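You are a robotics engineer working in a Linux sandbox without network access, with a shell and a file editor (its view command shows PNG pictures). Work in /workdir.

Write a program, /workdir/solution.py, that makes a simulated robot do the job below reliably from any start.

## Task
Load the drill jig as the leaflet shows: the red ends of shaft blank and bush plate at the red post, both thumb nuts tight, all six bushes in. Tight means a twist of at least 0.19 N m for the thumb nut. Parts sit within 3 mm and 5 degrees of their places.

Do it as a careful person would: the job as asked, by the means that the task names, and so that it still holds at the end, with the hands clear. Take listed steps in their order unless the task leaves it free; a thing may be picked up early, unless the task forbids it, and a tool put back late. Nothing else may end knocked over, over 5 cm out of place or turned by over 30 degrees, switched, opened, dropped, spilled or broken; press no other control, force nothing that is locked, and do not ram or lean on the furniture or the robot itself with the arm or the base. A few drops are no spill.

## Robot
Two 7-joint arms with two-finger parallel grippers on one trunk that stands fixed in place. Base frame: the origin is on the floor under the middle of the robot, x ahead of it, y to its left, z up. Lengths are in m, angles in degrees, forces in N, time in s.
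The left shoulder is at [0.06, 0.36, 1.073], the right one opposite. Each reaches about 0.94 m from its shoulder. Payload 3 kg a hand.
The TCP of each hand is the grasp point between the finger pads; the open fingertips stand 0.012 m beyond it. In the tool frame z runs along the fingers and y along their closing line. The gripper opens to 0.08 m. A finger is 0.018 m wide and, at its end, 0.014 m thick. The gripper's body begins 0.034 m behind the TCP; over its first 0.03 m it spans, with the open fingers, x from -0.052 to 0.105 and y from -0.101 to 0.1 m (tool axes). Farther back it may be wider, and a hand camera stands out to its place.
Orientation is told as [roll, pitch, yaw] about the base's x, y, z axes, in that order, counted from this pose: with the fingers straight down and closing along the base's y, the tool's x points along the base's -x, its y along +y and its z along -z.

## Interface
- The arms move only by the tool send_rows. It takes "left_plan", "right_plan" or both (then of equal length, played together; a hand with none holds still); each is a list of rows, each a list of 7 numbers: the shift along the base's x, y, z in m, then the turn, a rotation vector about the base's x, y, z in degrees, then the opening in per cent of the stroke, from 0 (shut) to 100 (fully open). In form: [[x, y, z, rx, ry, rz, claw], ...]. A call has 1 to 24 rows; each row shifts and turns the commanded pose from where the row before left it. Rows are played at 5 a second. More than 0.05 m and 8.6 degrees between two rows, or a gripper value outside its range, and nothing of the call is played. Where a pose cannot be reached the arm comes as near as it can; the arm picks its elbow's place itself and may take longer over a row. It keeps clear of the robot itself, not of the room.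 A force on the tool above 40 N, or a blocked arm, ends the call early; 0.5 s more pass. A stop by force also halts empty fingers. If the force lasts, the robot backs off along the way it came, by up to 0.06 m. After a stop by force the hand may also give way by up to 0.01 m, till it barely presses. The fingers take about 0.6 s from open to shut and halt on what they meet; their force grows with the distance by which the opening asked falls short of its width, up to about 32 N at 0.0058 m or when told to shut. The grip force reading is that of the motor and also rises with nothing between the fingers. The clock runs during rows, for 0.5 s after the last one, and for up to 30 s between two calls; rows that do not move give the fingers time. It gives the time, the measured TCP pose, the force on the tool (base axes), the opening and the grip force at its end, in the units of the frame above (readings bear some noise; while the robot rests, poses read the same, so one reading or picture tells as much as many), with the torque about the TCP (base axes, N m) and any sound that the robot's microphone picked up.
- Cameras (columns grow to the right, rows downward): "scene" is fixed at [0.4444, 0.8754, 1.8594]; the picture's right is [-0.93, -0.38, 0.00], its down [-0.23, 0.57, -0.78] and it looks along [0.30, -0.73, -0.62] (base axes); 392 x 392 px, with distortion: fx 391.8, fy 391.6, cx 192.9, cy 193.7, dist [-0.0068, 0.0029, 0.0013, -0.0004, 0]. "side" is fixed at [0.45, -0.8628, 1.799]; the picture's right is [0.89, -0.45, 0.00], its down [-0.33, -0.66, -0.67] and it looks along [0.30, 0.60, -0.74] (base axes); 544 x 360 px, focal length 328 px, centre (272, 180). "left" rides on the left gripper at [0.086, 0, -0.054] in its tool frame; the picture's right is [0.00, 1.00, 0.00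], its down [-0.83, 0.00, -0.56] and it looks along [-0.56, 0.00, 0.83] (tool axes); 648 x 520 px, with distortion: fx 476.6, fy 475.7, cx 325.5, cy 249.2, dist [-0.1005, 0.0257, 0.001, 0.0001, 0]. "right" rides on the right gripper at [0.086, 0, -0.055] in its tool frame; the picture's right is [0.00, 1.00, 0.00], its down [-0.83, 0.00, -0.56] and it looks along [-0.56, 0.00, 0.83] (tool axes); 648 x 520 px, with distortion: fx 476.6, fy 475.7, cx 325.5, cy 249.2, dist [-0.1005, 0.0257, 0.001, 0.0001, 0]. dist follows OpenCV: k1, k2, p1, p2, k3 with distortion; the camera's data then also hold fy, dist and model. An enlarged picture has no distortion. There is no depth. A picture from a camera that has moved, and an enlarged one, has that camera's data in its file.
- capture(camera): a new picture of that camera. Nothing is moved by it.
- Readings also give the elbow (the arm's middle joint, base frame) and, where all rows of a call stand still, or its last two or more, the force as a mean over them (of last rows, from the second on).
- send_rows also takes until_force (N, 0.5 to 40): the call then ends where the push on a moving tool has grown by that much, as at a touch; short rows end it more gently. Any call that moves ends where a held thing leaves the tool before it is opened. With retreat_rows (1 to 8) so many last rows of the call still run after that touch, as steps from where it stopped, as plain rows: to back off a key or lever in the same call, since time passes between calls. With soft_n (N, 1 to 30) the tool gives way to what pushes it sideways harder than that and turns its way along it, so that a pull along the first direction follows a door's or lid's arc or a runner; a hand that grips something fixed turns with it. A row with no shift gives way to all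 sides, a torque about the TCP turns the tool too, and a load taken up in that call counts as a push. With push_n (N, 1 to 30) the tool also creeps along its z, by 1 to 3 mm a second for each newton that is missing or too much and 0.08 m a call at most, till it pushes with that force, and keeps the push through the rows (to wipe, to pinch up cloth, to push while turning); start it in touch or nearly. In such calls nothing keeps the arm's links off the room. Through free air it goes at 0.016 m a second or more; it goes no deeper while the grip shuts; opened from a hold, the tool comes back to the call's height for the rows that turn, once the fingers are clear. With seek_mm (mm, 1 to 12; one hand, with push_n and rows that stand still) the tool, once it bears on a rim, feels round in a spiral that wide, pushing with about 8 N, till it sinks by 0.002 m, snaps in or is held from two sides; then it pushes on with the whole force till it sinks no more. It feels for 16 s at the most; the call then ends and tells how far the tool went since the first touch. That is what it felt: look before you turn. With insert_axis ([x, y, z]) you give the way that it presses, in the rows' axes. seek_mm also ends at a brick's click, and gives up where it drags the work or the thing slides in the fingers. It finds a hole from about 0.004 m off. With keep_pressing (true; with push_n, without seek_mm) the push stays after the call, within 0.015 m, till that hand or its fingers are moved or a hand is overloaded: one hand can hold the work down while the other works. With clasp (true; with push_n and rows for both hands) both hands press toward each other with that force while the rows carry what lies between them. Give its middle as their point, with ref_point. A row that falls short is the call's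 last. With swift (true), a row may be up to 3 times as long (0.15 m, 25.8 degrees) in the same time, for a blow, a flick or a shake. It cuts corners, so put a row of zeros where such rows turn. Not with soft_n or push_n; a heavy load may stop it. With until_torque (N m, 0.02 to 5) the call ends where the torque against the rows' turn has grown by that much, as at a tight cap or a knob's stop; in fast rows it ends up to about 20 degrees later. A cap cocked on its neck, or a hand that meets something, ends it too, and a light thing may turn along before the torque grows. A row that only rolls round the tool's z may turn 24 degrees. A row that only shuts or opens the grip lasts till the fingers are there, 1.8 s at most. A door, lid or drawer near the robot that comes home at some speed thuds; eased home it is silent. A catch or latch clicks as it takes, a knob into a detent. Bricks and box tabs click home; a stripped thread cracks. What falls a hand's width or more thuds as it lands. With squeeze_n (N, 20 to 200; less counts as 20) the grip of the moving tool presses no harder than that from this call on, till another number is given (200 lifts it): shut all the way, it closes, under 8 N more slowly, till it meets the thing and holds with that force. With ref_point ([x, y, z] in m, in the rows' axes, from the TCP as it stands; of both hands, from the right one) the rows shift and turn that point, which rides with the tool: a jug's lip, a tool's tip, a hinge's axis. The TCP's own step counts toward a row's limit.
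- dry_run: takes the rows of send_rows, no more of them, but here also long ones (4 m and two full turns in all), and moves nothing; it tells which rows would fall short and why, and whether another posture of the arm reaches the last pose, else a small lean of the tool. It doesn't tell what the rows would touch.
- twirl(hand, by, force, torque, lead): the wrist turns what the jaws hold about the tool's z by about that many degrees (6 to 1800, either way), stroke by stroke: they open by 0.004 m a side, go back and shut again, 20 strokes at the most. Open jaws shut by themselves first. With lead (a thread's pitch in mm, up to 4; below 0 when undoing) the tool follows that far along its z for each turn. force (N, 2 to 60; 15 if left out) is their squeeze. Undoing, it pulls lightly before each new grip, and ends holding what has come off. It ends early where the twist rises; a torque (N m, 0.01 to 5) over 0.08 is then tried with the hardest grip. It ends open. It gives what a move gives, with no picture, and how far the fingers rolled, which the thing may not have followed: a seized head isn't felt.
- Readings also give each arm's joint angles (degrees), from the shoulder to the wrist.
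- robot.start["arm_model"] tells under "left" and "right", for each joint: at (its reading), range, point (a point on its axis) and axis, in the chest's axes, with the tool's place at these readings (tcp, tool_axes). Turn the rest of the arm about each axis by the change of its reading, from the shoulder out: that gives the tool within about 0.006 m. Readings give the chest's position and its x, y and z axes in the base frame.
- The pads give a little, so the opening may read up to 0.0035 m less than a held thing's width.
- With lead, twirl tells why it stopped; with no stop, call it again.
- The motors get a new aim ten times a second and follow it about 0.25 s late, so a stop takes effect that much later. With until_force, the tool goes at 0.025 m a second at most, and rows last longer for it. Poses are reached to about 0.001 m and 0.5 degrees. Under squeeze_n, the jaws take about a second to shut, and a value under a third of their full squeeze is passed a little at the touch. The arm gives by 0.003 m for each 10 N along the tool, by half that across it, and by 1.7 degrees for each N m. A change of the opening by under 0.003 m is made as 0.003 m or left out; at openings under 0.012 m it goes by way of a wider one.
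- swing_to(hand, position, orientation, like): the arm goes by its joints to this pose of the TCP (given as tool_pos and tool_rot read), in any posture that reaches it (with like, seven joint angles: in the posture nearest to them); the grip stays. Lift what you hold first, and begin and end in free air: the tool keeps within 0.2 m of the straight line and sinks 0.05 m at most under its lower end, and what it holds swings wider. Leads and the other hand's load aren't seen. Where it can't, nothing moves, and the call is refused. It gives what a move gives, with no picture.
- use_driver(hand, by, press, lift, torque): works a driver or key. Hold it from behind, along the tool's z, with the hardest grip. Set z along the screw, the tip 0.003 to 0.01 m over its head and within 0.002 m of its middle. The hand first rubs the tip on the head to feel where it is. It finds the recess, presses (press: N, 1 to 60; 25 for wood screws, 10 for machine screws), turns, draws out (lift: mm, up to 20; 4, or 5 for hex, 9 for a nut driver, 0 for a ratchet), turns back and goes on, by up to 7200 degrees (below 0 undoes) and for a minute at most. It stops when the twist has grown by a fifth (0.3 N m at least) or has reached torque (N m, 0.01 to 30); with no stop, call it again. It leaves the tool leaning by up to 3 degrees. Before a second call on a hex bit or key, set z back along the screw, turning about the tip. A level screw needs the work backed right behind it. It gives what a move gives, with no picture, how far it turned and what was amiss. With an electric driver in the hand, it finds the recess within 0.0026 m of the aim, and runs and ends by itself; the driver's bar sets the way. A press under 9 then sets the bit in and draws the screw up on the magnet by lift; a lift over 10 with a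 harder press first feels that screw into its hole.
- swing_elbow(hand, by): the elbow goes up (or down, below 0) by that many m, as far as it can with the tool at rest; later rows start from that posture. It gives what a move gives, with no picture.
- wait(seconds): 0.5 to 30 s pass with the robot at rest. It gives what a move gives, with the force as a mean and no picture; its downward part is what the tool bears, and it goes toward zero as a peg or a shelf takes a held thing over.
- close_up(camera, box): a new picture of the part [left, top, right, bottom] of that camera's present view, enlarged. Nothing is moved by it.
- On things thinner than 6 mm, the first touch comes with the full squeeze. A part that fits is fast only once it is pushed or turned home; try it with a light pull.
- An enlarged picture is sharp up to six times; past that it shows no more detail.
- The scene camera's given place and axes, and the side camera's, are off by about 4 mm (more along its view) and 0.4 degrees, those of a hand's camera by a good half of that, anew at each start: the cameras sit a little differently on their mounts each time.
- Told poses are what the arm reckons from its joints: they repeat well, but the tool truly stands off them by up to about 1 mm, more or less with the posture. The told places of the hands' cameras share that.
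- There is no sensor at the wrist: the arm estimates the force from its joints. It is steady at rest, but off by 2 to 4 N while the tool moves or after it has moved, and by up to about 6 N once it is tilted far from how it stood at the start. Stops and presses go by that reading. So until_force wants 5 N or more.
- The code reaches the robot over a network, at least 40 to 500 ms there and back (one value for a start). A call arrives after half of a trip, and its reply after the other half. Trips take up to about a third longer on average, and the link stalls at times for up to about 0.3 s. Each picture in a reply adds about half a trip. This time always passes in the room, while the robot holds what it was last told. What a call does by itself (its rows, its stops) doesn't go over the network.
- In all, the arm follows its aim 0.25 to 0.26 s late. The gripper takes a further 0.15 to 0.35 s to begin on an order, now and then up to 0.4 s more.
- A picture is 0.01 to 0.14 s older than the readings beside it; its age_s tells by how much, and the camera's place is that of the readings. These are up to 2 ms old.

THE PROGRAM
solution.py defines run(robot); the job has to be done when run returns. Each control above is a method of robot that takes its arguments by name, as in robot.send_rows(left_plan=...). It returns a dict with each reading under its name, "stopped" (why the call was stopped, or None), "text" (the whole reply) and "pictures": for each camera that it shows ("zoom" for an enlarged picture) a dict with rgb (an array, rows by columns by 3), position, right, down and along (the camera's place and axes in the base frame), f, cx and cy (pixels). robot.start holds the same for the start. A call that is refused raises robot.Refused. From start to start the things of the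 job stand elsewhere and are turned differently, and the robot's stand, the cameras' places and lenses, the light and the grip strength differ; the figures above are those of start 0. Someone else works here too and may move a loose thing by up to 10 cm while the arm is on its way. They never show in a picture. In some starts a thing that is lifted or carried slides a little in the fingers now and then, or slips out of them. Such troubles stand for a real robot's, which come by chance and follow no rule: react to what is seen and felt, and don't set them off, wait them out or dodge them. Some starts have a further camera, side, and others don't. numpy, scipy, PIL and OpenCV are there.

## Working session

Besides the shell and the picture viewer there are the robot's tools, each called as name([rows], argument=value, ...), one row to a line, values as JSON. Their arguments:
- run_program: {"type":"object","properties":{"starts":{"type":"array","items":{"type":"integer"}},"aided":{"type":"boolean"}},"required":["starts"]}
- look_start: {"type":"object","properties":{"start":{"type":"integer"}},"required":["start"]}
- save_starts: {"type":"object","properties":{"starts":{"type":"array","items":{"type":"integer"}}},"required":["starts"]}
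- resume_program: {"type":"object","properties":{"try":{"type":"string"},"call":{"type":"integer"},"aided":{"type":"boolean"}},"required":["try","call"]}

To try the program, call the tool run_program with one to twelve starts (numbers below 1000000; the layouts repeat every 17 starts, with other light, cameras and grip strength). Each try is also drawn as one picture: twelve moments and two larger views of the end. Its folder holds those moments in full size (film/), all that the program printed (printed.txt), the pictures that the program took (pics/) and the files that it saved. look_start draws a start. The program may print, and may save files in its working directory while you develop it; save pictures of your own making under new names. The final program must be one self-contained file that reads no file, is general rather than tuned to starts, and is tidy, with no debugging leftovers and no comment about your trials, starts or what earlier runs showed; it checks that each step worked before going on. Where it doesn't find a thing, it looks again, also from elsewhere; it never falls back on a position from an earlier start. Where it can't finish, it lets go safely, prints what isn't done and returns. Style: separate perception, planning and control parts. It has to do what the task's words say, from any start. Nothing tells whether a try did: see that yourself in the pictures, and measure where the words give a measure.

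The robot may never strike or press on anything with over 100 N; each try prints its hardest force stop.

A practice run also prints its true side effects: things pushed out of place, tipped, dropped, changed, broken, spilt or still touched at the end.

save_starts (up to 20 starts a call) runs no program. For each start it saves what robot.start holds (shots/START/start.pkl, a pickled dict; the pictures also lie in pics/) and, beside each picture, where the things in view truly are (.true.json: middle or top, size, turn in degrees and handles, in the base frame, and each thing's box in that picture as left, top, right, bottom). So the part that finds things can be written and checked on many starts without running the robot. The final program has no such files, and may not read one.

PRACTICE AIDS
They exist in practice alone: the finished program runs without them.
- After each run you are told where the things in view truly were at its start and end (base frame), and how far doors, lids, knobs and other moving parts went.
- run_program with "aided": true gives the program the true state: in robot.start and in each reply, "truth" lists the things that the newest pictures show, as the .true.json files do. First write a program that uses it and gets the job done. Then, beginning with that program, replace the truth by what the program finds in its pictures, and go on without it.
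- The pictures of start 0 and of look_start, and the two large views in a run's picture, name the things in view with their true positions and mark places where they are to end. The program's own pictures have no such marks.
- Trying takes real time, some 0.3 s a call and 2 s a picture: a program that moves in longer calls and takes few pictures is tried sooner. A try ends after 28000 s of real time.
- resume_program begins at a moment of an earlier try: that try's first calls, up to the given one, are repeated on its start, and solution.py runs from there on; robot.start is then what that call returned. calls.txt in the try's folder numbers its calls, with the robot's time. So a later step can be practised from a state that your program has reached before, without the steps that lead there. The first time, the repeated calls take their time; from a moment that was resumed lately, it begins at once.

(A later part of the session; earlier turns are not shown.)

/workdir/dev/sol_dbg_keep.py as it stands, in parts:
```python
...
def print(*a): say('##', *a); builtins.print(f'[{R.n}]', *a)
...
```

```bash
cd /workdir && cat src/40_bench.py
```

```text
class Bench:
    """What stands on the bench: the things that are known by shape, and the heights of all else."""

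    def __init__(self, jig, z):
        self.jig, self.z = jig, z
        self.grid = Grid(jig.middle - [0.28, 0.44, 0], jig.middle + [0.24, 0.5, 0])
        self.things, self.surveys = [jig], 0
        self.clutter = np.zeros(self.grid.shape, np.float32)
        self.area = np.ones(self.grid.shape, bool)

    def heights_of(self, things):
        heights = np.zeros(self.grid.shape, np.float32)
        for thing in things:
            points = thing.pose(thing.kind.skin)
            np.maximum.at(heights, self.grid.cells_of(points), points[:, 2] - self.z)
        return heights

    def heights(self, without=None):
        return np.maximum(self.clutter, self.heights_of(t for t in self.things if t is not without))

    def outline(self, things, margin):
        return grown(self.heights_of(things), margin) > 0

    def loose(self, kind):
        return [thing for thing in self.things if thing.kind is kind and not thing.seated]

    def add(self, thing):
        """Know a thing by its shape from now on, and no longer as clutter."""
        self.things.append(thing)
        self.clutter[self.outline([thing], 6 * MM)] = 0
        lone = ndimage.grey_opening(self.clutter, size=(5, 5))
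        np.copyto(self.clutter, lone, where=self.outline([thing], 14 * MM))
        on_cradle = thing.kind is SHAFT and abs(thing.middle[2] - self.z - SHAFT.rests[0][1]) < 3 * MM
        if on_cradle and not self.loose(CRADLE):
            self.add(Thing(CRADLE, Pose([*thing.middle[:2], self.z], thing.pose.rot)))

    def remap(self, views):
        """Take in the views of a survey: the heights, the roller stand and the rack."""
        heights, area = carve_heights(views, self.grid, self.z)
        if self.surveys:
            self.clutter = np.minimum(self.clutter, heights)
        else:
            self.clutter, self.area, self.things = heights, area, []
            self.add(self.jig)
            for pose, _ in match_pattern(STAND, views, self.grid, self.z, 1):
                self.add(Thing(STAND, pose))
        for pose, _ in match_pattern(RACK, views, self.grid, self.z, 1):
            self.things = [thing for thing in self.things if thing.kind is not RACK]
            self.add(fit_thing(RACK, views, pose))

    def floor_under(self, place):
        """The height of the bench, or of the flat thing that lies on it, at a place."""
        floors = self.heights_of(thing for thing in self.things if thing.kind in (JIG, RACK, STAND, PLATE))
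        return self.z + floors[self.grid.cells_of(place)]

    def fallen(self, thing):
        """The thing on the floor right under where it was."""
        height = self.floor_under(thing.middle) + thing.kind.rests[0][1]
        return Thing(thing.kind, thing.pose.shifted(min(height - thing.middle[2], 0) * Z))

    def hidden_by_others(self, thing=None):
        """A test of which points the other known things hide from an eye."""
        tops = self.z + self.heights_of(other for other in self.things if other is not thing)

        def hidden(eye, points):
            rays = points[:, None] + unit(eye - points)[:, None] * np.arange(2, 90, 2)[:, None] * MM
            return np.any(tops[self.grid.cells_of(rays)] > rays[..., 2], axis=1)
        return hidden

    def candidates(self, kind, views):
        """The unexplained places that look like this kind of thing: as it usually lies, then any other way."""
        stand = grown(self.heights_of(thing for thing in self.things if thing.kind is STAND), 8 * MM)
        tall = np.maximum(ndimage.grey_opening(self.clutter, size=(15, 15)), stand) > 50 * MM
        taken = tall | self.outline([thing for thing in self.things if thing.kind is not RACK], 3 * MM)
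        on_bench = ndimage.binary_dilation(self.area, iterations=4)
        for pose, _ in match_pattern(kind, views, self.grid, self.z, 16 if kind is BUSH else 6):
            cell = self.grid.cells_of(pose.pos)
            if on_bench[cell] and not (taken[cell] and kind in SMALL_KINDS):
                yield Thing(kind, self.first_guess(kind, pose))
        known = self.heights_of(self.things)
        floors, ceilings = grown(known, 2 * MM) + 1 * MM, grown(known, 14 * MM) + kind.size + 5 * MM
        alike = self.outline([thing for thing in self.things if thing.kind is kind], 0)
        floors[ndimage.binary_dilation(tall | alike, iterations=3) | ~on_bench] = math.inf
        for spot in mark_spots(kind, views, self.grid, self.z, floors, ceilings):
            yield Thing(kind, Pose(spot - LOOKS[kind].mark))

    def first_guess(self, kind, pose):
        rise = kind.rests[0][1] - kind.middle[2]
        in_rack = kind is BUSH and self.floor_under(pose.pos) > self.z + 10 * MM
        return pose.shifted((rise + in_rack * (RACK_HEIGHT - SHANK_LENGTH)) * Z)

    def ways_to_rest(self, thing):
        """Lists of poses that a thing seen roughly here may have, the likelier lists first."""
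        kind, place = thing.kind, np.array([*thing.middle[:2], self.z])
        seats = [self.jig.pose @ seat for step in STEPS if step.kind is kind for seat in step.seats]
        yield [seat for seat in seats if norm((seat(LOOKS[kind].mark) - thing.mark)[:2]) < 20 * MM]
        if kind not in SMALL_KINDS:
            for _, height in kind.rests:
                yield [Pose(place + (height - kind.middle[2]) * Z, level_axes(thing.pose))]
            return
        floor = self.floor_under(place)
        if kind is BUSH and floor > self.z + 10 * MM:
            yield [Pose([*place[:2], floor - SHANK_LENGTH])]
        poses = [pose for rest in kind.rests for pose in resting_poses(kind, rest, np.array([*place[:2], floor]))]
        yield [pose for pose in poses if abs(pose.rot[2, 2]) > 0.99]
        yield [pose for pose in poses if abs(pose.rot[2, 2]) <= 0.99]

    def falls(self, thing, draws, count=1000):
        """A stack of poses at random in which a thing with its mark about here lies on or leans against the others."""
        kind = thing.kind
        leans = {VEE: (90, 180), SHAFT: (25, 0), PLATE: (20, 60)}.get(kind, (180, 0))
        rots = Rotation.from_euler("ZYX", draws.uniform(-1, 1, (count, 3)) * [180, *leans], degrees=True).as_matrix()
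        poses = Pose(thing.mark + draws.normal(0, 4.5 * MM, (count, 3)) - rots @ LOOKS[kind].mark, rots)
        points = poses.each(few_points(kind))
        sunk = self.z + self.heights_of(self.things)[self.grid.cells_of(points)] - points[..., 2]
        poses.pos[:, 2] += np.quantile(sunk, 0.97, axis=1)
        return poses

    def ways_to_fall(self, thing, views, draws):
        """Of many falls, those whose colours suit the views best; a bush's plain colour tells nothing."""
        kind, found = thing.kind, []
        stacks, kept = (1, 250) if kind in SMALL_KINDS else (20, 80)
        for _ in range(stacks):
            poses = self.falls(thing, draws)
            found += zip(colour_share(kind, poses, views) * (kind is not BUSH), poses)
        return [pose for _, pose in sorted(found, key=lambda fall: -fall[0])[:kept]]

    def credit(self, fit, views):
        """A fit's support, less something if it is sunk into the bench or hangs in the air.

        It has none if the colours are wrong, or if it is inside a known thing or is that thing over again.
        """
        kind, points = fit.kind, fit.pose(fit.kind.skin)
        depths = self.z + self.heights_of(self.things)[self.grid.cells_of(points)] - points[:, 2]
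        sunk, hanging = (self.z - points[:, 2].min()) / MM, -depths.max() / MM
        if (any(norm(other.middle - fit.middle) < 12 * MM for other in self.things if other.kind is kind)
                or sunk > 3 or (depths > 2 * MM).mean() > 0.35
                or colour_share(kind, fit.pose[None], views)[0] < LOOKS[kind].least_share):
            return 0.0
        return fit.support - 0.05 * np.clip(max(sunk, hanging) - 1.2, 0, 2.5)

    def fits_of(self, kind, poses, views, **options):
        hidden = self.hidden_by_others()
        fits = [fit_thing(kind, views, pose, hidden=hidden, **options) for pose in poses]
        fits = [Thing(kind, fit.pose, self.credit(fit, views) * min(share_in_sight(fit, views, hidden) / 0.6, 1))
                for fit in fits if fit.support > 0.2]
        return [fit for fit in fits if fit.support > 0.2]

    def resting_fits(self, thing, views):
        """Fits of the ways to rest, as far as they have to be tried."""
        fits = []
        for poses in self.ways_to_rest(thing):
            fits += self.fits_of(thing.kind, poses, views)
            if any(map(is_sure, fits)):
                break
        return fits

    def tumbled_fits(self, thing, views):
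        """Fits that are free to lean any way: from many poses at random, then from more round the best."""
        kind, draws = thing.kind, np.random.default_rng(self.surveys)
        slack = np.array({SHAFT: (5, 5, 5, 0, 3, 3), PLATE: (5, 5, 5, 15, 3, 3)}.get(kind, (5, 5, 5, 15, 15, 15)))
        poses, fits = self.ways_to_fall(thing, views, draws), []
        for reaches_mm in ((7, 5, 3, *FINE_MM), COARSE_MM, FINE_MM):
            fits += self.fits_of(kind, poses, views, reaches_mm=reaches_mm, slack=slack)
            fits.sort(key=support_of, reverse=True)
            poses = [nudged(fit.pose, draws.normal(0, 0.5, 6) * in_si(slack), level_axes(fit.pose), fit.middle)
                     for fit in fits[:8] for _ in range(5)]
        return fits

    def recognise(self, thing, views):
        """The best fit to the views of a thing that was seen roughly here, or None if it isn't there."""
        if not views:
            return None
        fits = self.resting_fits(thing, views)
        if not any(map(is_sure, fits)):
            for tumbled in self.tumbled_fits(thing, views)[:1]:
                fits += self.resting_fits(tumbled, views)
                if all(tumbled.support > fit.support + 0.08 for fit in fits):
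                    fits.append(tumbled)
        best = max(fits, key=support_of, default=None)
        return best if best and best.support > LOOKS[thing.kind].least_support else None

    def correction(self, view):
        """The small shift that takes the jig to where this view shows it: the arm errs with its posture."""
        plates = [thing for thing in self.things if thing.kind is PLATE and thing.seated]
        base = plates[0] if plates else self.jig
        hidden = self.hidden_by_others(base) if not plates else None
        seen = fit_thing(base.kind, [view], base.pose, FINE_MM, (0.7, 0.7, 0.5, 0, 0, 0.15), hidden)
        return seen.pose @ base.pose.inverse() if seen.support > 0.3 else Pose(0 * Z)

    def seat_of(self, thing, seats):
        """The seat that a thing has come to lie in, if any. A nut has yet to be tightened."""
        for seat, spin in product(seats, thing.kind.spins if thing.kind is not NUT else ()):
            pose = self.jig.pose @ seat @ Pose(0 * Z, turn(Z, spin))
            if norm(pose.pos - thing.pose.pos) < 1.5 * MM and angle_between(pose.axis(2), thing.pose.axis(2)) < 3:
                if thing.kind.spins is ANY_SPIN or angle_apart(pose, thing.pose) < 3:
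                    return seat
        return None

    def distance_to_jig(self, thing):
        x, y, _ = abs(self.jig.pose.local(thing.middle))
        return math.hypot(max(x - POST_X, 0), y)


def locate_jig(views, rough):
    """Measure the jig and the bench's level, and calibrate the camera on the way. None if that fails."""
    grid = Grid(rough.pos - [0.1, 0.16, 0], rough.pos + [0.06, 0.16, 0])
    z = bench_level(views, grid, rough.pos[2] + np.arange(-24, 25, 3) * MM)
    grid, slack = Grid(rough.pos - [0.26, 0.3, 0], rough.pos + [0.12, 0.3, 0]), (10, 10, 10, 0, 0, 3)
    bodies = [Body(kind.edges, pose, slack)
              for kind in (JIG, PLATE) for pose, _ in match_pattern(kind, views, grid, z, 1)]
    if not bodies or bodies[0].edges is not JIG.edges:
        return None
    jig, guess = bodies[0], bodies[0].pose
    fit_bodies(views, bodies, (6, 5, *COARSE_MM), calibrate=True)
    starts = [jig.pose] + [Pose([*guess.pos[:2], jig.pose.pos[2]], turn(Z, yaw) @ guess.rot) for yaw in (-2, 0, 2)]
    jig.pose = max((fit_thing(JIG, views, pose) for pose in starts), key=lambda fit: fit.support).pose
    fit_bodies(views, bodies, FINE_MM, calibrate=True)
    return Bench(Thing(JIG, jig.pose, seated=True), jig.pose.pos[2]) if jig.support > 0.4 else None


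def is_seated(thing, views, seat, bench):
    """Whether the views show the thing well within the tolerance of this seat."""
    fit = fit_thing(thing.kind, views, seat, FINE_MM, (0.6, 0.6, 1.5, 1, 1, 1), bench.hidden_by_others(thing))
    near = norm(fit.middle - seat(thing.kind.middle)) < 2 * MM and angle_apart(fit.pose, seat) < 3
    return near and fit.support > 0.42
```

```bash
cd /workdir && cat src/10_shapes.py; python3 - <<'EOF'
import re
for s in (71,73,76):
    L=[l.split() for l in open(f'runs/035_start{s}/calls.txt') if l[0].isdigit()]
    print(s,[ (a[0],b[2],round(float(b[1])-float(a[1]))) for a,b in zip(L,L[1:]) if float(b[1])-float(a[1])>20 and b[3]!='twirl'])
EOF
```

```text
# ======================================================================================
# Shapes of the things
#
# Each thing has its origin in the middle of its underside (the shaft: on its axis), z up,
# and, if it has a red end, x toward that end.
# ======================================================================================

POST_X = 134 * MM
POCKET_X = (53.7 * MM, -61.7 * MM)
POCKET_FLOOR, DECK_TOP, SHOULDER_TOP, STUD_TOP = 10 * MM, 16 * MM, 43 * MM, 68 * MM
SHAFT_LEVEL, PLATE_TOP = 38.1 * MM, 55 * MM
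THREAD_LENGTH, THREAD_PITCH = 8 * MM, 1.25 * MM
PLATE_HALF, PLATE_HEIGHT = (149 * MM, 16 * MM), 12 * MM
BUSH_HOLE_X = tuple(x * MM for x in (-75, -48, -21, 6, 33, 72))
VEE_HALF, VEE_HEIGHT, GROOVE = (15 * MM, 18 * MM), 30 * MM, 9 * MM
SHAFT_HALF, SHAFT_RADIUS = 125 * MM, 5 * MM
NUT_RADIUS, NUT_HEIGHT, HUB_RADIUS, HUB_HEIGHT = 13 * MM, 14 * MM, 8 * MM, 4 * MM
HEAD_RADIUS, SHANK_RADIUS, SHANK_LENGTH, BUSH_HEIGHT = 8 * MM, 4.4 * MM, 10 * MM, 20 * MM
RACK_HALF, RACK_HEIGHT = (52 * MM, 34 * MM), 15 * MM
RACK_HOLES = [(x * MM, y * MM) for x in (-36, 0, 36) for y in (-18, 18)]


def line(a, b, step=2.5 * MM):
    """Points along a straight edge, clear of its corners, with their directions."""
    a, b = np.asarray(a, float), np.asarray(b, float)
    count = max(2, int(norm(b - a) / step))
    share = 0.06 + 0.88 * (np.arange(count) + 0.5) / count
    return a + share[:, None] * (b - a), np.tile(unit(b - a), (count, 1))


def frame(x0, x1, y0, y1, z, step=2.5 * MM):
    corners = [(x0, y0, z), (x1, y0, z), (x1, y1, z), (x0, y1, z)]
    return [line(corners[i - 1], corners[i], step) for i in range(4)]


def circle(centre, radius, count=16, toward=None):
    """Points round a circle about z; with toward, only the part that faces that place."""
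    angle = np.arange(count) * 2 * np.pi / count
    out = np.stack([np.cos(angle), np.sin(angle), 0 * angle], axis=1)
    if toward is not None:
        out = out[out @ (toward - centre) > radius]
    return np.asarray(centre) + radius * out, np.cross(Z, out)


def flanks(x, radius, z0, z1, eye, step=2 * MM):
    """The two outline edges of an upright cylinder at (x, 0), as seen from eye."""
    to_eye = (eye - x * X) * [1, 1, 0]
    near = radius / max(norm(to_eye), 1e-9)
    if near > 0.7:
        return []
    ahead, aside = unit(to_eye), np.cross(Z, unit(to_eye)) * math.sqrt(1 - near ** 2)
    feet = [x * X + radius * (near * ahead + side * aside) for side in (1, -1)]
    return [line(foot + z0 * Z, foot + z1 * Z, step) for foot in feet]


def prism(profile, half_length, eye, step=2 * MM):
    """The edges that eye sees of a body drawn out along x from an anticlockwise (y, z) profile."""
    corners = np.array([(0, y, z) for y, z in profile])
    sides = np.roll(corners, -1, axis=0) - corners
    facing = np.einsum("ij,ij->i", np.cross(sides, X), eye - corners) > 0
    edges = []
    for i, corner in enumerate(corners):
        outer = np.cross(sides[i - 1], sides[i])[0] > 0
        if (facing[i - 1] or facing[i]) if outer else (facing[i - 1] and facing[i]):
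            edges.append(line(corner - half_length * X, corner + half_length * X, step))
        for end in (1, -1):
            if facing[i] or end * eye[0] > half_length:
                start = corner + end * half_length * X
                edges.append(line(start, start + sides[i], step))
    return edges


def post_edges(eye):
    edges = []
    for x in (POST_X, -POST_X):
        edges += flanks(x, 8 * MM, DECK_TOP + 2 * MM, SHOULDER_TOP - 2 * MM, eye)
        edges += flanks(x, 4 * MM, SHOULDER_TOP + 2 * MM, STUD_TOP - 2 * MM, eye)
        edges.append(circle((x, 0, STUD_TOP - 0.4 * MM), 3 * MM, 12))
    return edges


def jig_edges(eye):
    edges = post_edges(eye) + frame(112 * MM, 145 * MM, -27 * MM, -11 * MM, DECK_TOP, 4 * MM)
    for x in POCKET_X:
        edges += frame(x - 15.5 * MM, x + 15.5 * MM, -18.5 * MM, 18.5 * MM, DECK_TOP - 1 * MM, 4 * MM)
    for x in (151 * MM, -151 * MM):
        edges += [circle((x, y, 12 * MM), 4.2 * MM, 8) for y in (26 * MM, -26 * MM)]
    return edges


def plate_edges(eye):
    (x, y), z = PLATE_HALF, PLATE_HEIGHT
    edges = frame(-x, x, -y, y, z, 8 * MM)
    edges += [line((band, -y, z), (band, y, z), 4 * MM) for band in (92 * MM, 116 * MM)]
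    edges += [circle((hole, 0, z), 4.55 * MM, 14) for hole in BUSH_HOLE_X]
    return edges + [circle((hole, 0, z), 4.15 * MM, 14) for hole in (POST_X, -POST_X)]


def vee_edges(eye):
    (x, y), z = VEE_HALF, VEE_HEIGHT
    profile = [(-y, 0), (y, 0), (y, z), (GROOVE, z), (0, z - GROOVE), (-GROOVE, z), (-y, z)]
    return prism(profile, x, eye)


def shaft_edges(eye):
    along_x = turn(Y, 90)
    eye = along_x.T @ eye
    edges = flanks(0, SHAFT_RADIUS, -112 * MM, 94 * MM, eye, 4 * MM)
    edges += flanks(0, 4 * MM, 96 * MM, SHAFT_HALF, eye)
    edges += [circle(95 * MM * Z, 4.5 * MM, 24, eye)]
    edges += [circle(end * SHAFT_HALF * Z, 3.6 * MM, 24, eye) for end in (1, -1)]
    return [(points @ along_x.T, ways @ along_x.T) for points, ways in edges]


def rack_edges(eye):
    (x, y), z = RACK_HALF, RACK_HEIGHT
    return frame(-x, x, -y, y, z, 5 * MM) + [circle((*hole, z), 5.1 * MM, 10) for hole in RACK_HOLES]


def face_edges(z, radii, side, eye):
    """Circles on a round thing's end face, which looks up (side 1) or down (side -1)."""
    if side * (eye[2] - z) < 0.1 * norm(eye):
        return [circle(z * Z, radii[0], 32, eye)]
    return [circle(z * Z, radius, max(12, round(4 * radius / MM))) for radius in radii]


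def nut_edges(eye):
    edges = flanks(0, NUT_RADIUS, HUB_HEIGHT + 1 * MM, NUT_HEIGHT - 1 * MM, eye, 1.3 * MM)
    rise = (eye[2] - HUB_HEIGHT) / max(norm(eye[:2]), 1e-6)
    if rise > -0.8:
        edges += face_edges(NUT_HEIGHT, (12 * MM, 4.7 * MM), 1, eye)
    if rise < 0.3:
        edges += flanks(0, HUB_RADIUS, 0.5 * MM, HUB_HEIGHT - 1 * MM, eye, 0.8 * MM)
        edges += face_edges(0, (7.6 * MM, 4.7 * MM), -1, eye) + face_edges(HUB_HEIGHT, (12 * MM,), -1, eye)
    return edges


def bush_edges(eye):
    edges = flanks(0, HEAD_RADIUS, SHANK_LENGTH + 1 * MM, BUSH_HEIGHT - 1 * MM, eye, 1 * MM)
    rise = (eye[2] - SHANK_LENGTH) / max(norm(eye[:2]), 1e-6)
    if rise > 1.2:
        edges += [circle(BUSH_HEIGHT * Z, 7.35 * MM, 28), circle(18.4 * MM * Z, 1.45 * MM, 20)]
    else:
        edges += face_edges(BUSH_HEIGHT, (7.3 * MM, 3 * MM), 1, eye)
    bare = SHANK_LENGTH - 1 * MM - max(rise, 0) * 6.7 * MM
    if bare > 3 * MM:
        edges += flanks(0, SHANK_RADIUS, 1 * MM, bare, eye, 1 * MM)
    if rise < 1.2:
        edges += face_edges(0, (3.55 * MM, 1.45 * MM), -1, eye) + face_edges(SHANK_LENGTH, (7.4 * MM,), -1, eye)
    return edges


def spread(low, high, step):
    return np.linspace(low, high, math.ceil((high - low) / step) + 1)


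def block(low, high, step=1.4 * MM):
    """Points on the faces of a box."""
    points = np.stack(np.meshgrid(*map(spread, low, high, [step] * 3)), axis=-1).reshape(-1, 3)
    return points[np.any((points == low) | (points == high), axis=1)]


def disc(radius, inner=0.0, step=1.4 * MM):
    rings = [circle(0 * Z, r, max(1, math.ceil(2 * np.pi * r / step)))[0] for r in spread(inner, radius, step)]
    return np.vstack(rings)


def drum(radius, z0, z1, step=1.4 * MM):
    """Points on the faces of an upright cylinder."""
    face, rim = disc(radius, 0, step), disc(radius, radius, step)
    return np.vstack([face + z0 * Z, face + z1 * Z] + [rim + z * Z for z in spread(z0, z1, step)])


def slab(half, height):
    return block((-half[0], -half[1], 0), (*half, height))


def jig_skin():
    post = np.vstack([drum(8 * MM, DECK_TOP, SHOULDER_TOP), drum(4 * MM, SHOULDER_TOP, STUD_TOP)])
    base, deck = slab((155 * MM, 33 * MM), 12.5 * MM), slab((147 * MM, 30 * MM), DECK_TOP)
    return np.vstack([base, deck, post + POST_X * X, post - POST_X * X])


def vee_skin():
    points = slab(VEE_HALF, VEE_HEIGHT)
    points[:, 2] = np.minimum(points[:, 2], VEE_HEIGHT - GROOVE + np.abs(points[:, 1]))
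    return points


def blocks(*boxes_mm, step=1.4 * MM):
    return np.vstack([block(*np.array(box) * MM, step) for box in boxes_mm])


@dataclass(eq=False)
class Kind:
    """What is known of a kind of thing.

    rests lists the ways it can lie on the bench, the usual one first: each as its axes and the
    height of its middle. spins are the turns about its own z that leave it as it was. Let go with
    its axes at one of the slants, it tips over to the next way to lie.
    """
    name: str
    edges: object
    skin: np.ndarray
    middle: np.ndarray
    rests: list
    spins: tuple = (0,)
    slants: tuple = ()

    @cached_property
    def size(self):
        """How far it reaches from its middle along any of its axes."""
        return np.abs(self.skin - self.middle).max()

    @cached_property
    def ways_to_let_go(self):
        return self.rests + [(rot, ((self.middle - self.skin) @ rot[2]).max()) for rot in self.slants]


UPRIGHT, HEAD_DOWN, ANY_SPIN = np.eye(3), turn(Y, 180), tuple(range(0, 360, 10))
JIG = Kind("jig", jig_edges, jig_skin(), DECK_TOP / 2 * Z, [(UPRIGHT, DECK_TOP / 2)])
RACK = Kind("rack", rack_edges, slab(RACK_HALF, RACK_HEIGHT), RACK_HEIGHT / 2 * Z,
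            [(UPRIGHT, RACK_HEIGHT / 2)], (0, 180))
PLATE = Kind("bush plate", plate_edges, slab(PLATE_HALF, PLATE_HEIGHT), PLATE_HEIGHT / 2 * Z,
             [(UPRIGHT, PLATE_HEIGHT / 2)])
SHAFT = Kind("shaft blank", shaft_edges, drum(SHAFT_RADIUS, -SHAFT_HALF, SHAFT_HALF) @ turn(Y, 90).T, 0 * Z,
             [(UPRIGHT, 19 * MM), (UPRIGHT, SHAFT_RADIUS)])
VEE = Kind("vee block", vee_edges, vee_skin(), VEE_HEIGHT / 2 * Z,
           [(UPRIGHT, VEE_HEIGHT / 2), (turn(X, 90), VEE_HALF[1]), (turn(Y, 90), VEE_HALF[0]),
            (HEAD_DOWN, VEE_HEIGHT / 2)], (0, 180), (turn(X, 15), turn(Y, 15), turn(X, 105)))
NUT = Kind("thumb nut", nut_edges,
           np.vstack([drum(HUB_RADIUS, 0, HUB_HEIGHT), drum(NUT_RADIUS, HUB_HEIGHT, NUT_HEIGHT)]),
           NUT_HEIGHT / 2 * Z,
           [(UPRIGHT, NUT_HEIGHT / 2), (turn(Y, 90), NUT_RADIUS), (HEAD_DOWN, NUT_HEIGHT / 2)], ANY_SPIN,
           (turn(Y, 21), turn(Y, 104)))
BUSH = Kind("drill bush", bush_edges,
            np.vstack([drum(SHANK_RADIUS, 0, SHANK_LENGTH), drum(HEAD_RADIUS, SHANK_LENGTH, BUSH_HEIGHT)]),
            BUSH_HEIGHT / 2 * Z,
            [(UPRIGHT, BUSH_HEIGHT / 2), (turn(Y, 90), HEAD_RADIUS), (turn(Y, 69), 7.4 * MM),
             (HEAD_DOWN, BUSH_HEIGHT / 2)], ANY_SPIN, (turn(Y, 111),))
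CRADLE = Kind("cradle", None, blocks(((-76, -14, 0), (76, 14, 7)), ((63, -14, 7), (76, 14, 22)),
                                     ((-76, -14, 7), (-63, 14, 22))), 0 * Z, [])
STAND = Kind("roller stand", None, blocks(((-19, -111, 23), (170, 111, 23)), ((17, -90, 64), (75, 90, 64)),
                                          ((45, -115, 100), (170, -85, 100)), ((88, -115, 100), (170, 70, 100))),
             0 * Z, [])
SMALL_KINDS = (VEE, NUT, BUSH)
71 [('39', 's', 33), ('43', 's', 25), ('47', 's', 27), ('51', 's', 21), ('68', 's', 25), ('73', 's', 28), ('77', 's', 24), ('81', 's', 27), ('85', 's', 27), ('89', 's', 32), ('109', 's', 34), ('129', 's', 28), ('242', 's', 34), ('269', 's', 33), ('297', 's', 34), ('323', 's', 34), ('351', 's', 33), ('381', 's', 34), ('408', 's', 34), ('437', 's', 33), ('469', 's', 34), ('497', 's', 33), ('527', 's', 33), ('558', 's', 34), ('585', 's', 33), ('613', 's', 34), ('640', 's', 34), ('669', 's', 33), ('700', 's', 34), ('727', 's', 34), ('755', 's', 33), ('785', 's', 34), ('812', 's', 32)]
73 [('39', 's', 32), ('69', 's', 21), ('77', 's', 24), ('116', 's', 32), ('151', 's', 32), ('241', 's', 33), ('267', 's', 34), ('294', 's', 34), ('321', 's', 33), ('350', 's', 34), ('376', 's', 34), ('404', 's', 33), ('433', 's', 34), ('460', 's', 33), ('488', 's', 33), ('517', 's', 34), ('544', 's', 33), ('571', 's', 34), ('598', 's', 32)]
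76 [('40', 's', 32), ('78', 's', 35), ('96', 's', 29), ('100', 's', 28), ('135', 's', 32), ('139', 's', 31), ('144', 's', 25), ('148', 's', 24), ('152', 's', 22), ('156', 's', 29), ('160', 's', 29), ('173', 's', 22), ('178', 's', 24), ('182', 's', 20), ('190', 's', 22), ('195', 's', 25), ('211', 's', 22), ('215', 's', 23), ('219', 's', 25), ('223', 's', 25), ('227', 's', 23), ('235', 's', 22), ('239', 's', 20), ('244', 's', 21), ('248', 's', 24), ('301', 's', 29), ('305', 's', 29), ('321', 's', 21), ('325', 's', 27), ('329', 's', 28), ('333', 's', 20), ('337', 's', 22), ('341', 's', 27), ('345', 's', 26), ('350', 's', 23), ('354', 's', 22), ('358', 's', 26), ('362', 's', 24), ('366', 's', 22), ('370', 's', 22), ('380', 's', 21), ('384', 's', 22), ('415', 's', 35)]
```

```bash
cd /workdir && ls -la runs/035_start71 | head -20; ls runs/035_start71/pics | sed -n '1,6p'; cat runs/035_start71/pics/$(ls runs/035_start71/pics | grep json | sed -n 5p); echo; ls runs/035_start71/pics | grep png | tr '\n' ' ' | cut -c1-1800; sed -n 195,250p runs/035_start71/calls.txt | tr '\n' ';'
```

```text
total 1492
drwxr-xr-x   4 agent agent    4096 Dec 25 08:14 .
drwxr-xr-x 133 agent agent    4096 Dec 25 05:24 ..
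-rw-r--r--   1 agent agent   17580 Jan  1  1970 calls.txt
drwxr-xr-x   2 agent agent    4096 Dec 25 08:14 film
-rw-r--r--   1 agent agent 1352347 Jan  1  1970 film.png
drwxr-xr-x   2 agent agent   28672 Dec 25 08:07 pics
-rw-r--r--   1 agent agent     578 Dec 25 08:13 printed.txt
-rw-r--r--   1 agent agent   98465 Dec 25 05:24 solution.py
000_left.json
000_left.png
000_right.json
000_right.png
000_scene.json
000_scene.png
{"position": [0.378, -0.291, 1.2263], "right": [0.0018, 1.0, -0.0009], "down": [0.8279, -0.001, 0.5608], "along": [0.5608, -0.0017, -0.8279], "f": 476.6, "cx": 325.5, "cy": 249.2, "fy": 475.7, "dist": [-0.1005, 0.0257, 0.001, 0.0001, 0], "model": "radial", "age_s": 0.037}
000_left.png 000_right.png 000_scene.png 000_side.png 001_right.png 005_right.png 007_right.png 010_right.png 013_right.png 015_right.png 018_right.png 020_right.png 023_right.png 026_right.png 029_right.png 032_right.png 034_right.png 036_right.png 039_right.png 042_zoom.png 044_zoom.png 047_zoom.png 049_zoom.png 052_zoom.png 054_zoom.png 057_zoom.png 059_zoom.png 062_zoom.png 064_zoom.png 068_zoom.png 070_zoom.png 072_zoom.png 074_zoom.png 079_zoom.png 082_zoom.png 084_zoom.png 088_zoom.png 090_zoom.png 093_zoom.png 095_zoom.png 098_zoom.png 100_zoom.png 103_zoom.png 105_zoom.png 108_zoom.png 110_zoom.png 113_zoom.png 120_zoom.png 130_zoom.png 132_zoom.png 135_zoom.png 142_zoom.png 152_zoom.png 154_zoom.png 159_zoom.png 166_zoom.png 170_right.png 179_zoom.png 181_zoom.png 186_zoom.png 190_right.png 200_zoom.png 203_right.png 210_right.png 215_right.png 225_right.png 228_right.png 235_right.png 243_right.png 245_right.png 247_right.png 249_right.png 252_right.png 254_right.png 256_right.png 258_right.png 260_right.png 263_right.png 267_right.png 271_right.png 273_right.png 276_right.png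 278_right.png 280_right.png 282_right.png 284_right.png 286_right.png 288_right.png 290_right.png 292_right.png 294_right.png 296_right.png 299_right.png 301_right.png 304_right.png 306_right.png 308_right.png 311_right.png 313_right.png 315_right.png 317_right.png 319_right.png 321_right.png 323_right.png 326_right.png 328_right.png 330_right.png 333_right.png 335_right.png 337_right.png 339_right.png 341_right.png 343_right.png 345_right.png 347_right.png 349_right.png 351_right.png 353_right.png 355_right.png 357_right.png 360_right.png 362_right.png 364_right.png 366_right.png 368_right.png 370_right.png 372_right.png 374_right.png 376_right.png 378_right.png 381_right.png 383_right
195 644.8 s send_rows;196 645.0 s capture;197 648.6 s send_rows;198 652.1 s send_rows;199 652.3 s capture;200 654.8 s send_rows;201 655.9 s send_rows;202 657.0 s send_rows;203 658.0 s send_rows;204 659.1 s send_rows;205 661.7 s send_rows;206 661.9 s capture;207 663.7 s send_rows;208 665.5 s send_rows;209 668.0 s send_rows;210 669.9 s send_rows;211 671.1 s swing_elbow;212 675.5 s send_rows;213 675.6 s capture;214 679.6 s send_rows;215 679.7 s capture;216 683.5 s send_rows;217 683.7 s capture;218 686.5 s send_rows;219 686.6 s capture;220 688.8 s send_rows;221 689.9 s send_rows;222 690.1 s capture;223 692.3 s send_rows;224 692.4 s capture;225 696.2 s send_rows;226 696.4 s capture;227 700.2 s send_rows;228 700.4 s capture;229 703.0 s send_rows;230 703.2 s capture;231 705.8 s send_rows;232 705.9 s capture;233 710.5 s send_rows;234 715.0 s send_rows;235 716.1 s send_rows;236 716.2 s capture;237 721.2 s send_rows;238 725.8 s send_rows;239 727.0 s send_rows;240 727.1 s capture;241 729.7 s send_rows;242 729.9 s capture;243 764.0 s send_rows;244 764.1 s capture;245 768.1 s send_rows;246 768.3 s capture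;247 771.3 s send_rows;248 771.4 s capture;249 774.0 s send_rows;250 774.2 s capture;
```

```bash
cd /workdir && cat src/20_view.py; cat dev/replay.py
```

```text
# ======================================================================================
# Perception: the hand camera and the fitting of edges
# ======================================================================================

class Camera:
    """The hand camera's lens and its place on the tool, which calibration corrects."""

    def __init__(self, picture, tool):
        self.lens = picture
        self.size = np.array(picture["rgb"].shape[1::-1])
        self.told = tool.inverse() @ Pose(picture["position"], self.axes(picture))
        self.mount = Pose(self.told.pos, self.told.rot)

    @staticmethod
    def axes(picture):
        told = np.stack([picture["right"], picture["down"], picture["along"]], axis=1)
        return Rotation.from_matrix(told).as_matrix()

    def tool_to_see(self, point, rot, distance):
        """The tool pose with these axes from which point is in the middle of the picture."""
        return Pose(point - rot @ (self.mount.pos + distance * self.mount.axis(2)), rot)

    def box_round(self, tool, points, most_zoom=4.0):
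        """The part of the camera's view to enlarge so that it shows these points."""
        pixels = to_pixels(self.lens, (tool @ self.mount).local(points))
        low, high = pixels.min(axis=0), pixels.max(axis=0)
        half = self.size / 2 * np.clip(((high - low) / self.size).max(), 1 / most_zoom, 1)
        middle = np.clip((low + high) / 2, half, self.size - half)
        return [int(v) for v in (*(middle - half), *(middle + half))]


def to_pixels(lens, points):
    depth = np.maximum(points[..., 2], 1e-4)
    x, y = np.clip(points[..., 0] / depth, -1.5, 1.5), np.clip(points[..., 1] / depth, -1.5, 1.5)
    if lens.get("dist") is not None:
        k1, k2, p1, p2, k3 = lens["dist"]
        r2 = x * x + y * y
        gain = 1 + r2 * (k1 + r2 * (k2 + r2 * k3))
        x, y = (x * gain + 2 * p1 * x * y + p2 * (r2 + 2 * x * x),
                y * gain + 2 * p2 * x * y + p1 * (r2 + 2 * y * y))
    return np.stack([lens["f"] * x + lens["cx"], lens.get("fy", lens["f"]) * y + lens["cy"]], axis=-1)


def sample(image, pixels):
    """The image's values at an array of pixel places with two leading dimensions."""
    pixels = pixels.astype(np.float32)
    return cv2.remap(image, pixels[..., 0], pixels[..., 1], cv2.INTER_LINEAR)


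def finger_boxes(gap):
    """Low and high corners, in the tool's axes, of boxes that hold the two fingers."""
    parts = [((-9.3, -0.5, -8), (9.3, 15, 12)), ((-10, 7, -17), (10, 22, -8)),
             ((-11, 10, -36), (11, 27, -17))]
    boxes = []
    for part in parts:
        corners = np.array(part) * MM + gap / 2 * Y
        boxes += [corners, np.sort(corners * [1, -1, 1], axis=0)]
    return boxes


BENCH, RED, BLUE, BRASS, PLAIN, DARK, BRIGHT = range(7)


def colour_classes(image):
    """For each pixel, from 0 to 1: is it the bench's green, red, blue, brass, none of these, and so on."""
    red, green, blue = np.moveaxis(image + 4, 2, 0)

    def lead(value, rival, least, full):
        return np.clip(((value - rival) / value - least) / (full - least), 0, 1)

    greenness = 1 - np.maximum(red, blue) / green
    on_bench = greenness > 0.12
    usual, level = (np.median(greenness[on_bench]), np.median(green[on_bench])) if on_bench.any() else (0.2, 150)
    bench = lead(green, np.maximum(red, blue), 0.35 * usual, 0.6 * usual)
    reds = lead(red, np.maximum(green, blue), 0.25, 0.4)
    blues = lead(blue, np.maximum(red, green), 0.12, 0.22)
    brass = lead(np.minimum(red, green), blue, 0.15, 0.3) * (1 - bench) * (1 - reds)
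    plain = 1 - np.maximum.reduce([bench, reds, blues, brass])
    bright = np.clip((np.minimum(red, green) / level - 0.8) / 0.35, 0, 1)
    return np.stack([bench, reds, blues, brass, plain, plain * (1 - bright), plain * bright], axis=2)


class View:
    """One picture of the hand camera, with the tool's pose and opening when it was taken."""

    def __init__(self, picture, camera, tool_pos, gap):
        self.lens, self.camera, self.gap = picture, camera, gap
        self.tool = Pose(tool_pos, camera.axes(picture) @ camera.told.rot.T)
        self.image = cv2.GaussianBlur(picture["rgb"].astype(np.float32), (0, 0), 0.8)
        self.size = np.array(self.image.shape[1::-1])

    @property
    def pose(self):
        return self.tool @ self.camera.mount

    @cached_property
    def colours(self):
        """The colour classes and, as a last layer, where the picture shows more than a finger; from 0 to 255."""
        clear = np.ones(self.image.shape[:2], np.float32)
        for box in finger_boxes(self.gap):
            corners = to_pixels(self.lens, self.camera.mount.local(block(*box, 20 * MM)))
            cv2.fillConvexPoly(clear, cv2.convexHull(corners.astype(np.int32)), 0)
        clear = cv2.erode(clear, np.ones((9, 9)))[..., None]
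        return np.rint(255 * np.concatenate([colour_classes(self.image) * clear, clear], axis=2)).astype(np.uint8)

    def project(self, points):
        return to_pixels(self.lens, self.pose.local(points))

    def shows(self, points, border=3):
        """Which points are inside the picture and not behind a finger."""
        pixels = self.project(points)
        shown = np.all((pixels > border) & (pixels < self.size - 1 - border), axis=-1)
        eye = self.camera.mount.pos
        rays = self.tool.local(points) - eye
        rays[np.abs(rays) < 1e-9] = 1e-9
        for low, high in finger_boxes(self.gap):
            a, b = (low - eye) / rays, (high - eye) / rays
            enters, leaves = np.minimum(a, b).max(axis=-1), np.maximum(a, b).min(axis=-1)
            shown &= (enters > leaves) | (enters > 1)
        return shown

    def match_edges(self, points, ways, reach):
        """Look across each model edge, reach metres each way, for an edge in the picture.

        Gives how far off that edge is (m; nan if there is none), and how fast a shift of the
        point along each of the base's axes moves the model edge across itself.
        """
        pixels = self.project(points)
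        along = unit(self.project(points + 0.1 * MM * ways) - pixels)
        across = along[:, ::-1] * [1, -1]
        scale = self.lens["f"] / self.pose.local(points)[:, 2]
        slopes = np.stack([((self.project(points + 0.1 * MM * e) - pixels) * across).sum(axis=1)
                           for e in (X, Y, Z)], axis=1) / (0.1 * MM * scale[:, None])
        span = max(reach * np.median(scale), 1.5)
        steps = np.arange(-round(2 * span) - 2, round(2 * span) + 3) * 0.5
        middle = pixels[:, None] + steps[None, :, None] * across[:, None]
        left, right = (sample(self.image, middle + side * along[:, None]) for side in (-1, 1))
        profile = (left + right + sample(self.image, middle)) / 3
        level = np.sqrt(profile.mean(axis=2)[:, 1:-1] + 20) / 10
        strength = np.linalg.norm(profile[:, 2:] - profile[:, :-2], axis=2) / level
        crosswise = np.linalg.norm(right - left, axis=2)[:, 2:-2] / 2 / level[:, 1:-1]
        before, at, after = strength[:, :-2], strength[:, 1:-1], strength[:, 2:]
        is_edge = (at >= before) & (at > after) & (at > 3) & (at > 1.5 * crosswise)
        score = np.where(is_edge, np.sqrt(at) * np.exp(-(steps[2:-2] / span) ** 2), 0)
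        best = np.arange(len(points)), score.argmax(axis=1)
        curve = np.minimum(before[best] - 2 * at[best] + after[best], -1e-6)
        offset = steps[2:-2][best[1]] + 0.25 * (before[best] - after[best]) / curve
        return np.where(score[best] > 0, offset / scale, np.nan), slopes


# How far from the model's edges a fit looks for the picture's, round by round.
FINE_MM = (2, 1.2, 0.8, 0.5)
COARSE_MM = (4, 3, *FINE_MM)


def in_si(step):
    """Three shifts in mm and three turns in degrees, as metres and radians."""
    return np.array(step) * ([MM] * 3 + [math.pi / 180] * 3)


class Body:
    """A shape with a pose to be fitted.

    slack says how far the pose may be off: three shifts (mm) and three turns (degrees),
    along the columns of axes and about pivot, a point of the shape.
    """

    def __init__(self, edges, pose, slack, axes=np.eye(3), pivot=(0, 0, 0), hidden=None):
        self.edges, self.pose, self.axes, self.pivot, self.hidden = edges, pose, axes, pivot, hidden
        self.slack = in_si(slack)
        self.support, self.seen = 0.0, 0

    def edges_in(self, view):
        edges = self.edges(self.pose.local(view.pose.pos)) + [np.empty((2, 0, 3))]
        points, ways = map(np.vstack, zip(*edges))
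        points, ways = self.pose(points), ways @ self.pose.rot.T
        shown = view.shows(points)
        if self.hidden is not None:
            shown &= ~self.hidden(view.pose.pos, points)
        return points[shown], ways[shown]


def nudged(pose, step, axes, pivot):
    rot = Rotation.from_rotvec(axes @ step[3:]).as_matrix()
    return Pose(pivot + rot @ (pose.pos - pivot) + axes @ step[:3], rot @ pose.rot)


def fit_bodies(views, bodies, reaches_mm, calibrate=False):
    """Move the bodies (and, to calibrate, the camera's mount) till their edges meet the pictures'.

    Leaves in each body how many edge points were in view and the share of them that fit.
    """
    mount_slack = np.array([6 * MM] * 3 + [0.01] * 3) * calibrate
    slack = np.concatenate([body.slack for body in bodies] + [mount_slack])
    moved = np.zeros(len(slack))
    for reach in np.array(reaches_mm) * MM:
        rows, misses, owners = [], [], []
        for view in views:
            for index, body in enumerate(bodies):
                points, ways = body.edges_in(view)
                if len(points) == 0:
                    continue
                miss, slopes = view.match_edges(points, ways, reach)
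                row = np.zeros((len(points), len(bodies) + 1, 2, 3))
                arms = points - body.pose(body.pivot)
                row[:, index] = np.stack([slopes, np.cross(arms, slopes)], axis=1) @ body.axes
                arms = points - view.pose.pos
                row[:, -1] = -np.stack([slopes, np.cross(arms, slopes)], axis=1) @ view.tool.rot
                rows.append(row.reshape(len(points), -1) * slack)
                misses.append(miss)
                owners.append(np.full(len(points), index))
        if not rows:
            return
        rows, misses, owners = np.vstack(rows), np.concatenate(misses), np.concatenate(owners)
        found, misses = np.isfinite(misses), np.nan_to_num(misses)
        step, spread = np.zeros(len(slack)), reach / 3
        for _ in range(5):
            weight = found / (spread ** 2 + (misses - rows @ step) ** 2) / 4
            normal = rows.T @ (rows * weight[:, None]) + np.eye(len(slack))
            step = np.linalg.solve(normal, rows.T @ (weight * misses) - moved)
        moved += step
        fits = found & (np.abs(misses - rows @ step) < 0.35 * MM)
        steps = (step * slack).reshape(-1, 6)
        for index, body in enumerate(bodies):
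            body.pose = nudged(body.pose, steps[index], body.axes, body.pose(body.pivot))
            body.seen = int((owners == index).sum())
            body.support = fits[owners == index].sum() / max(body.seen, 1)
        camera = views[0].camera
        camera.mount = nudged(camera.mount, steps[-1], np.eye(3), camera.mount.pos)


import pickle,glob,sys,cv2,numpy as np
def rundir(run,start=None): return glob.glob(f'/workdir/runs/{int(run):03d}_start{start if start is not None else "*"}')[0]
def records(d):
    out=[]
    with open(d+'/rec.pkl','rb') as f:
        while True:
            try: out.append(pickle.load(f))
            except EOFError: return out
def picfiles(d):
    fs=[f for f in glob.glob(d+'/pics/*.png') if not f.split('/')[-1].startswith('000_')]
    return sorted(fs,key=lambda f:int(f.split('/')[-1].split('_')[0]))
class End(BaseException): pass
class Replay:
    class Refused(Exception): pass
    def __init__(s,d,until=10**9):
        s.rec=records(d); s.start=s.rec[0][2]; s.i=0; s.until=until
        n=sum(bool(r[2].get('pictures')) for r in s.rec[1:]); s.files=picfiles(d)[-n:]; s.k=0
    def __getattr__(s,name):
        def g(**kw):
            s.i+=1
            if s.i>=len(s.rec) or s.i>s.until: raise End('end of record')
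            n,k,d=s.rec[s.i]
            if n!=name: raise End(f'diverged at {s.i}: {name} vs {n}')
            d=dict(d)
            if d.get('pictures'):
                d['pictures']={c:dict(p,rgb=cv2.imread(s.files[s.k])[:,:,::-1].copy()) for c,p in d['pictures'].items()}; s.k+=1
            return d
        return g
```

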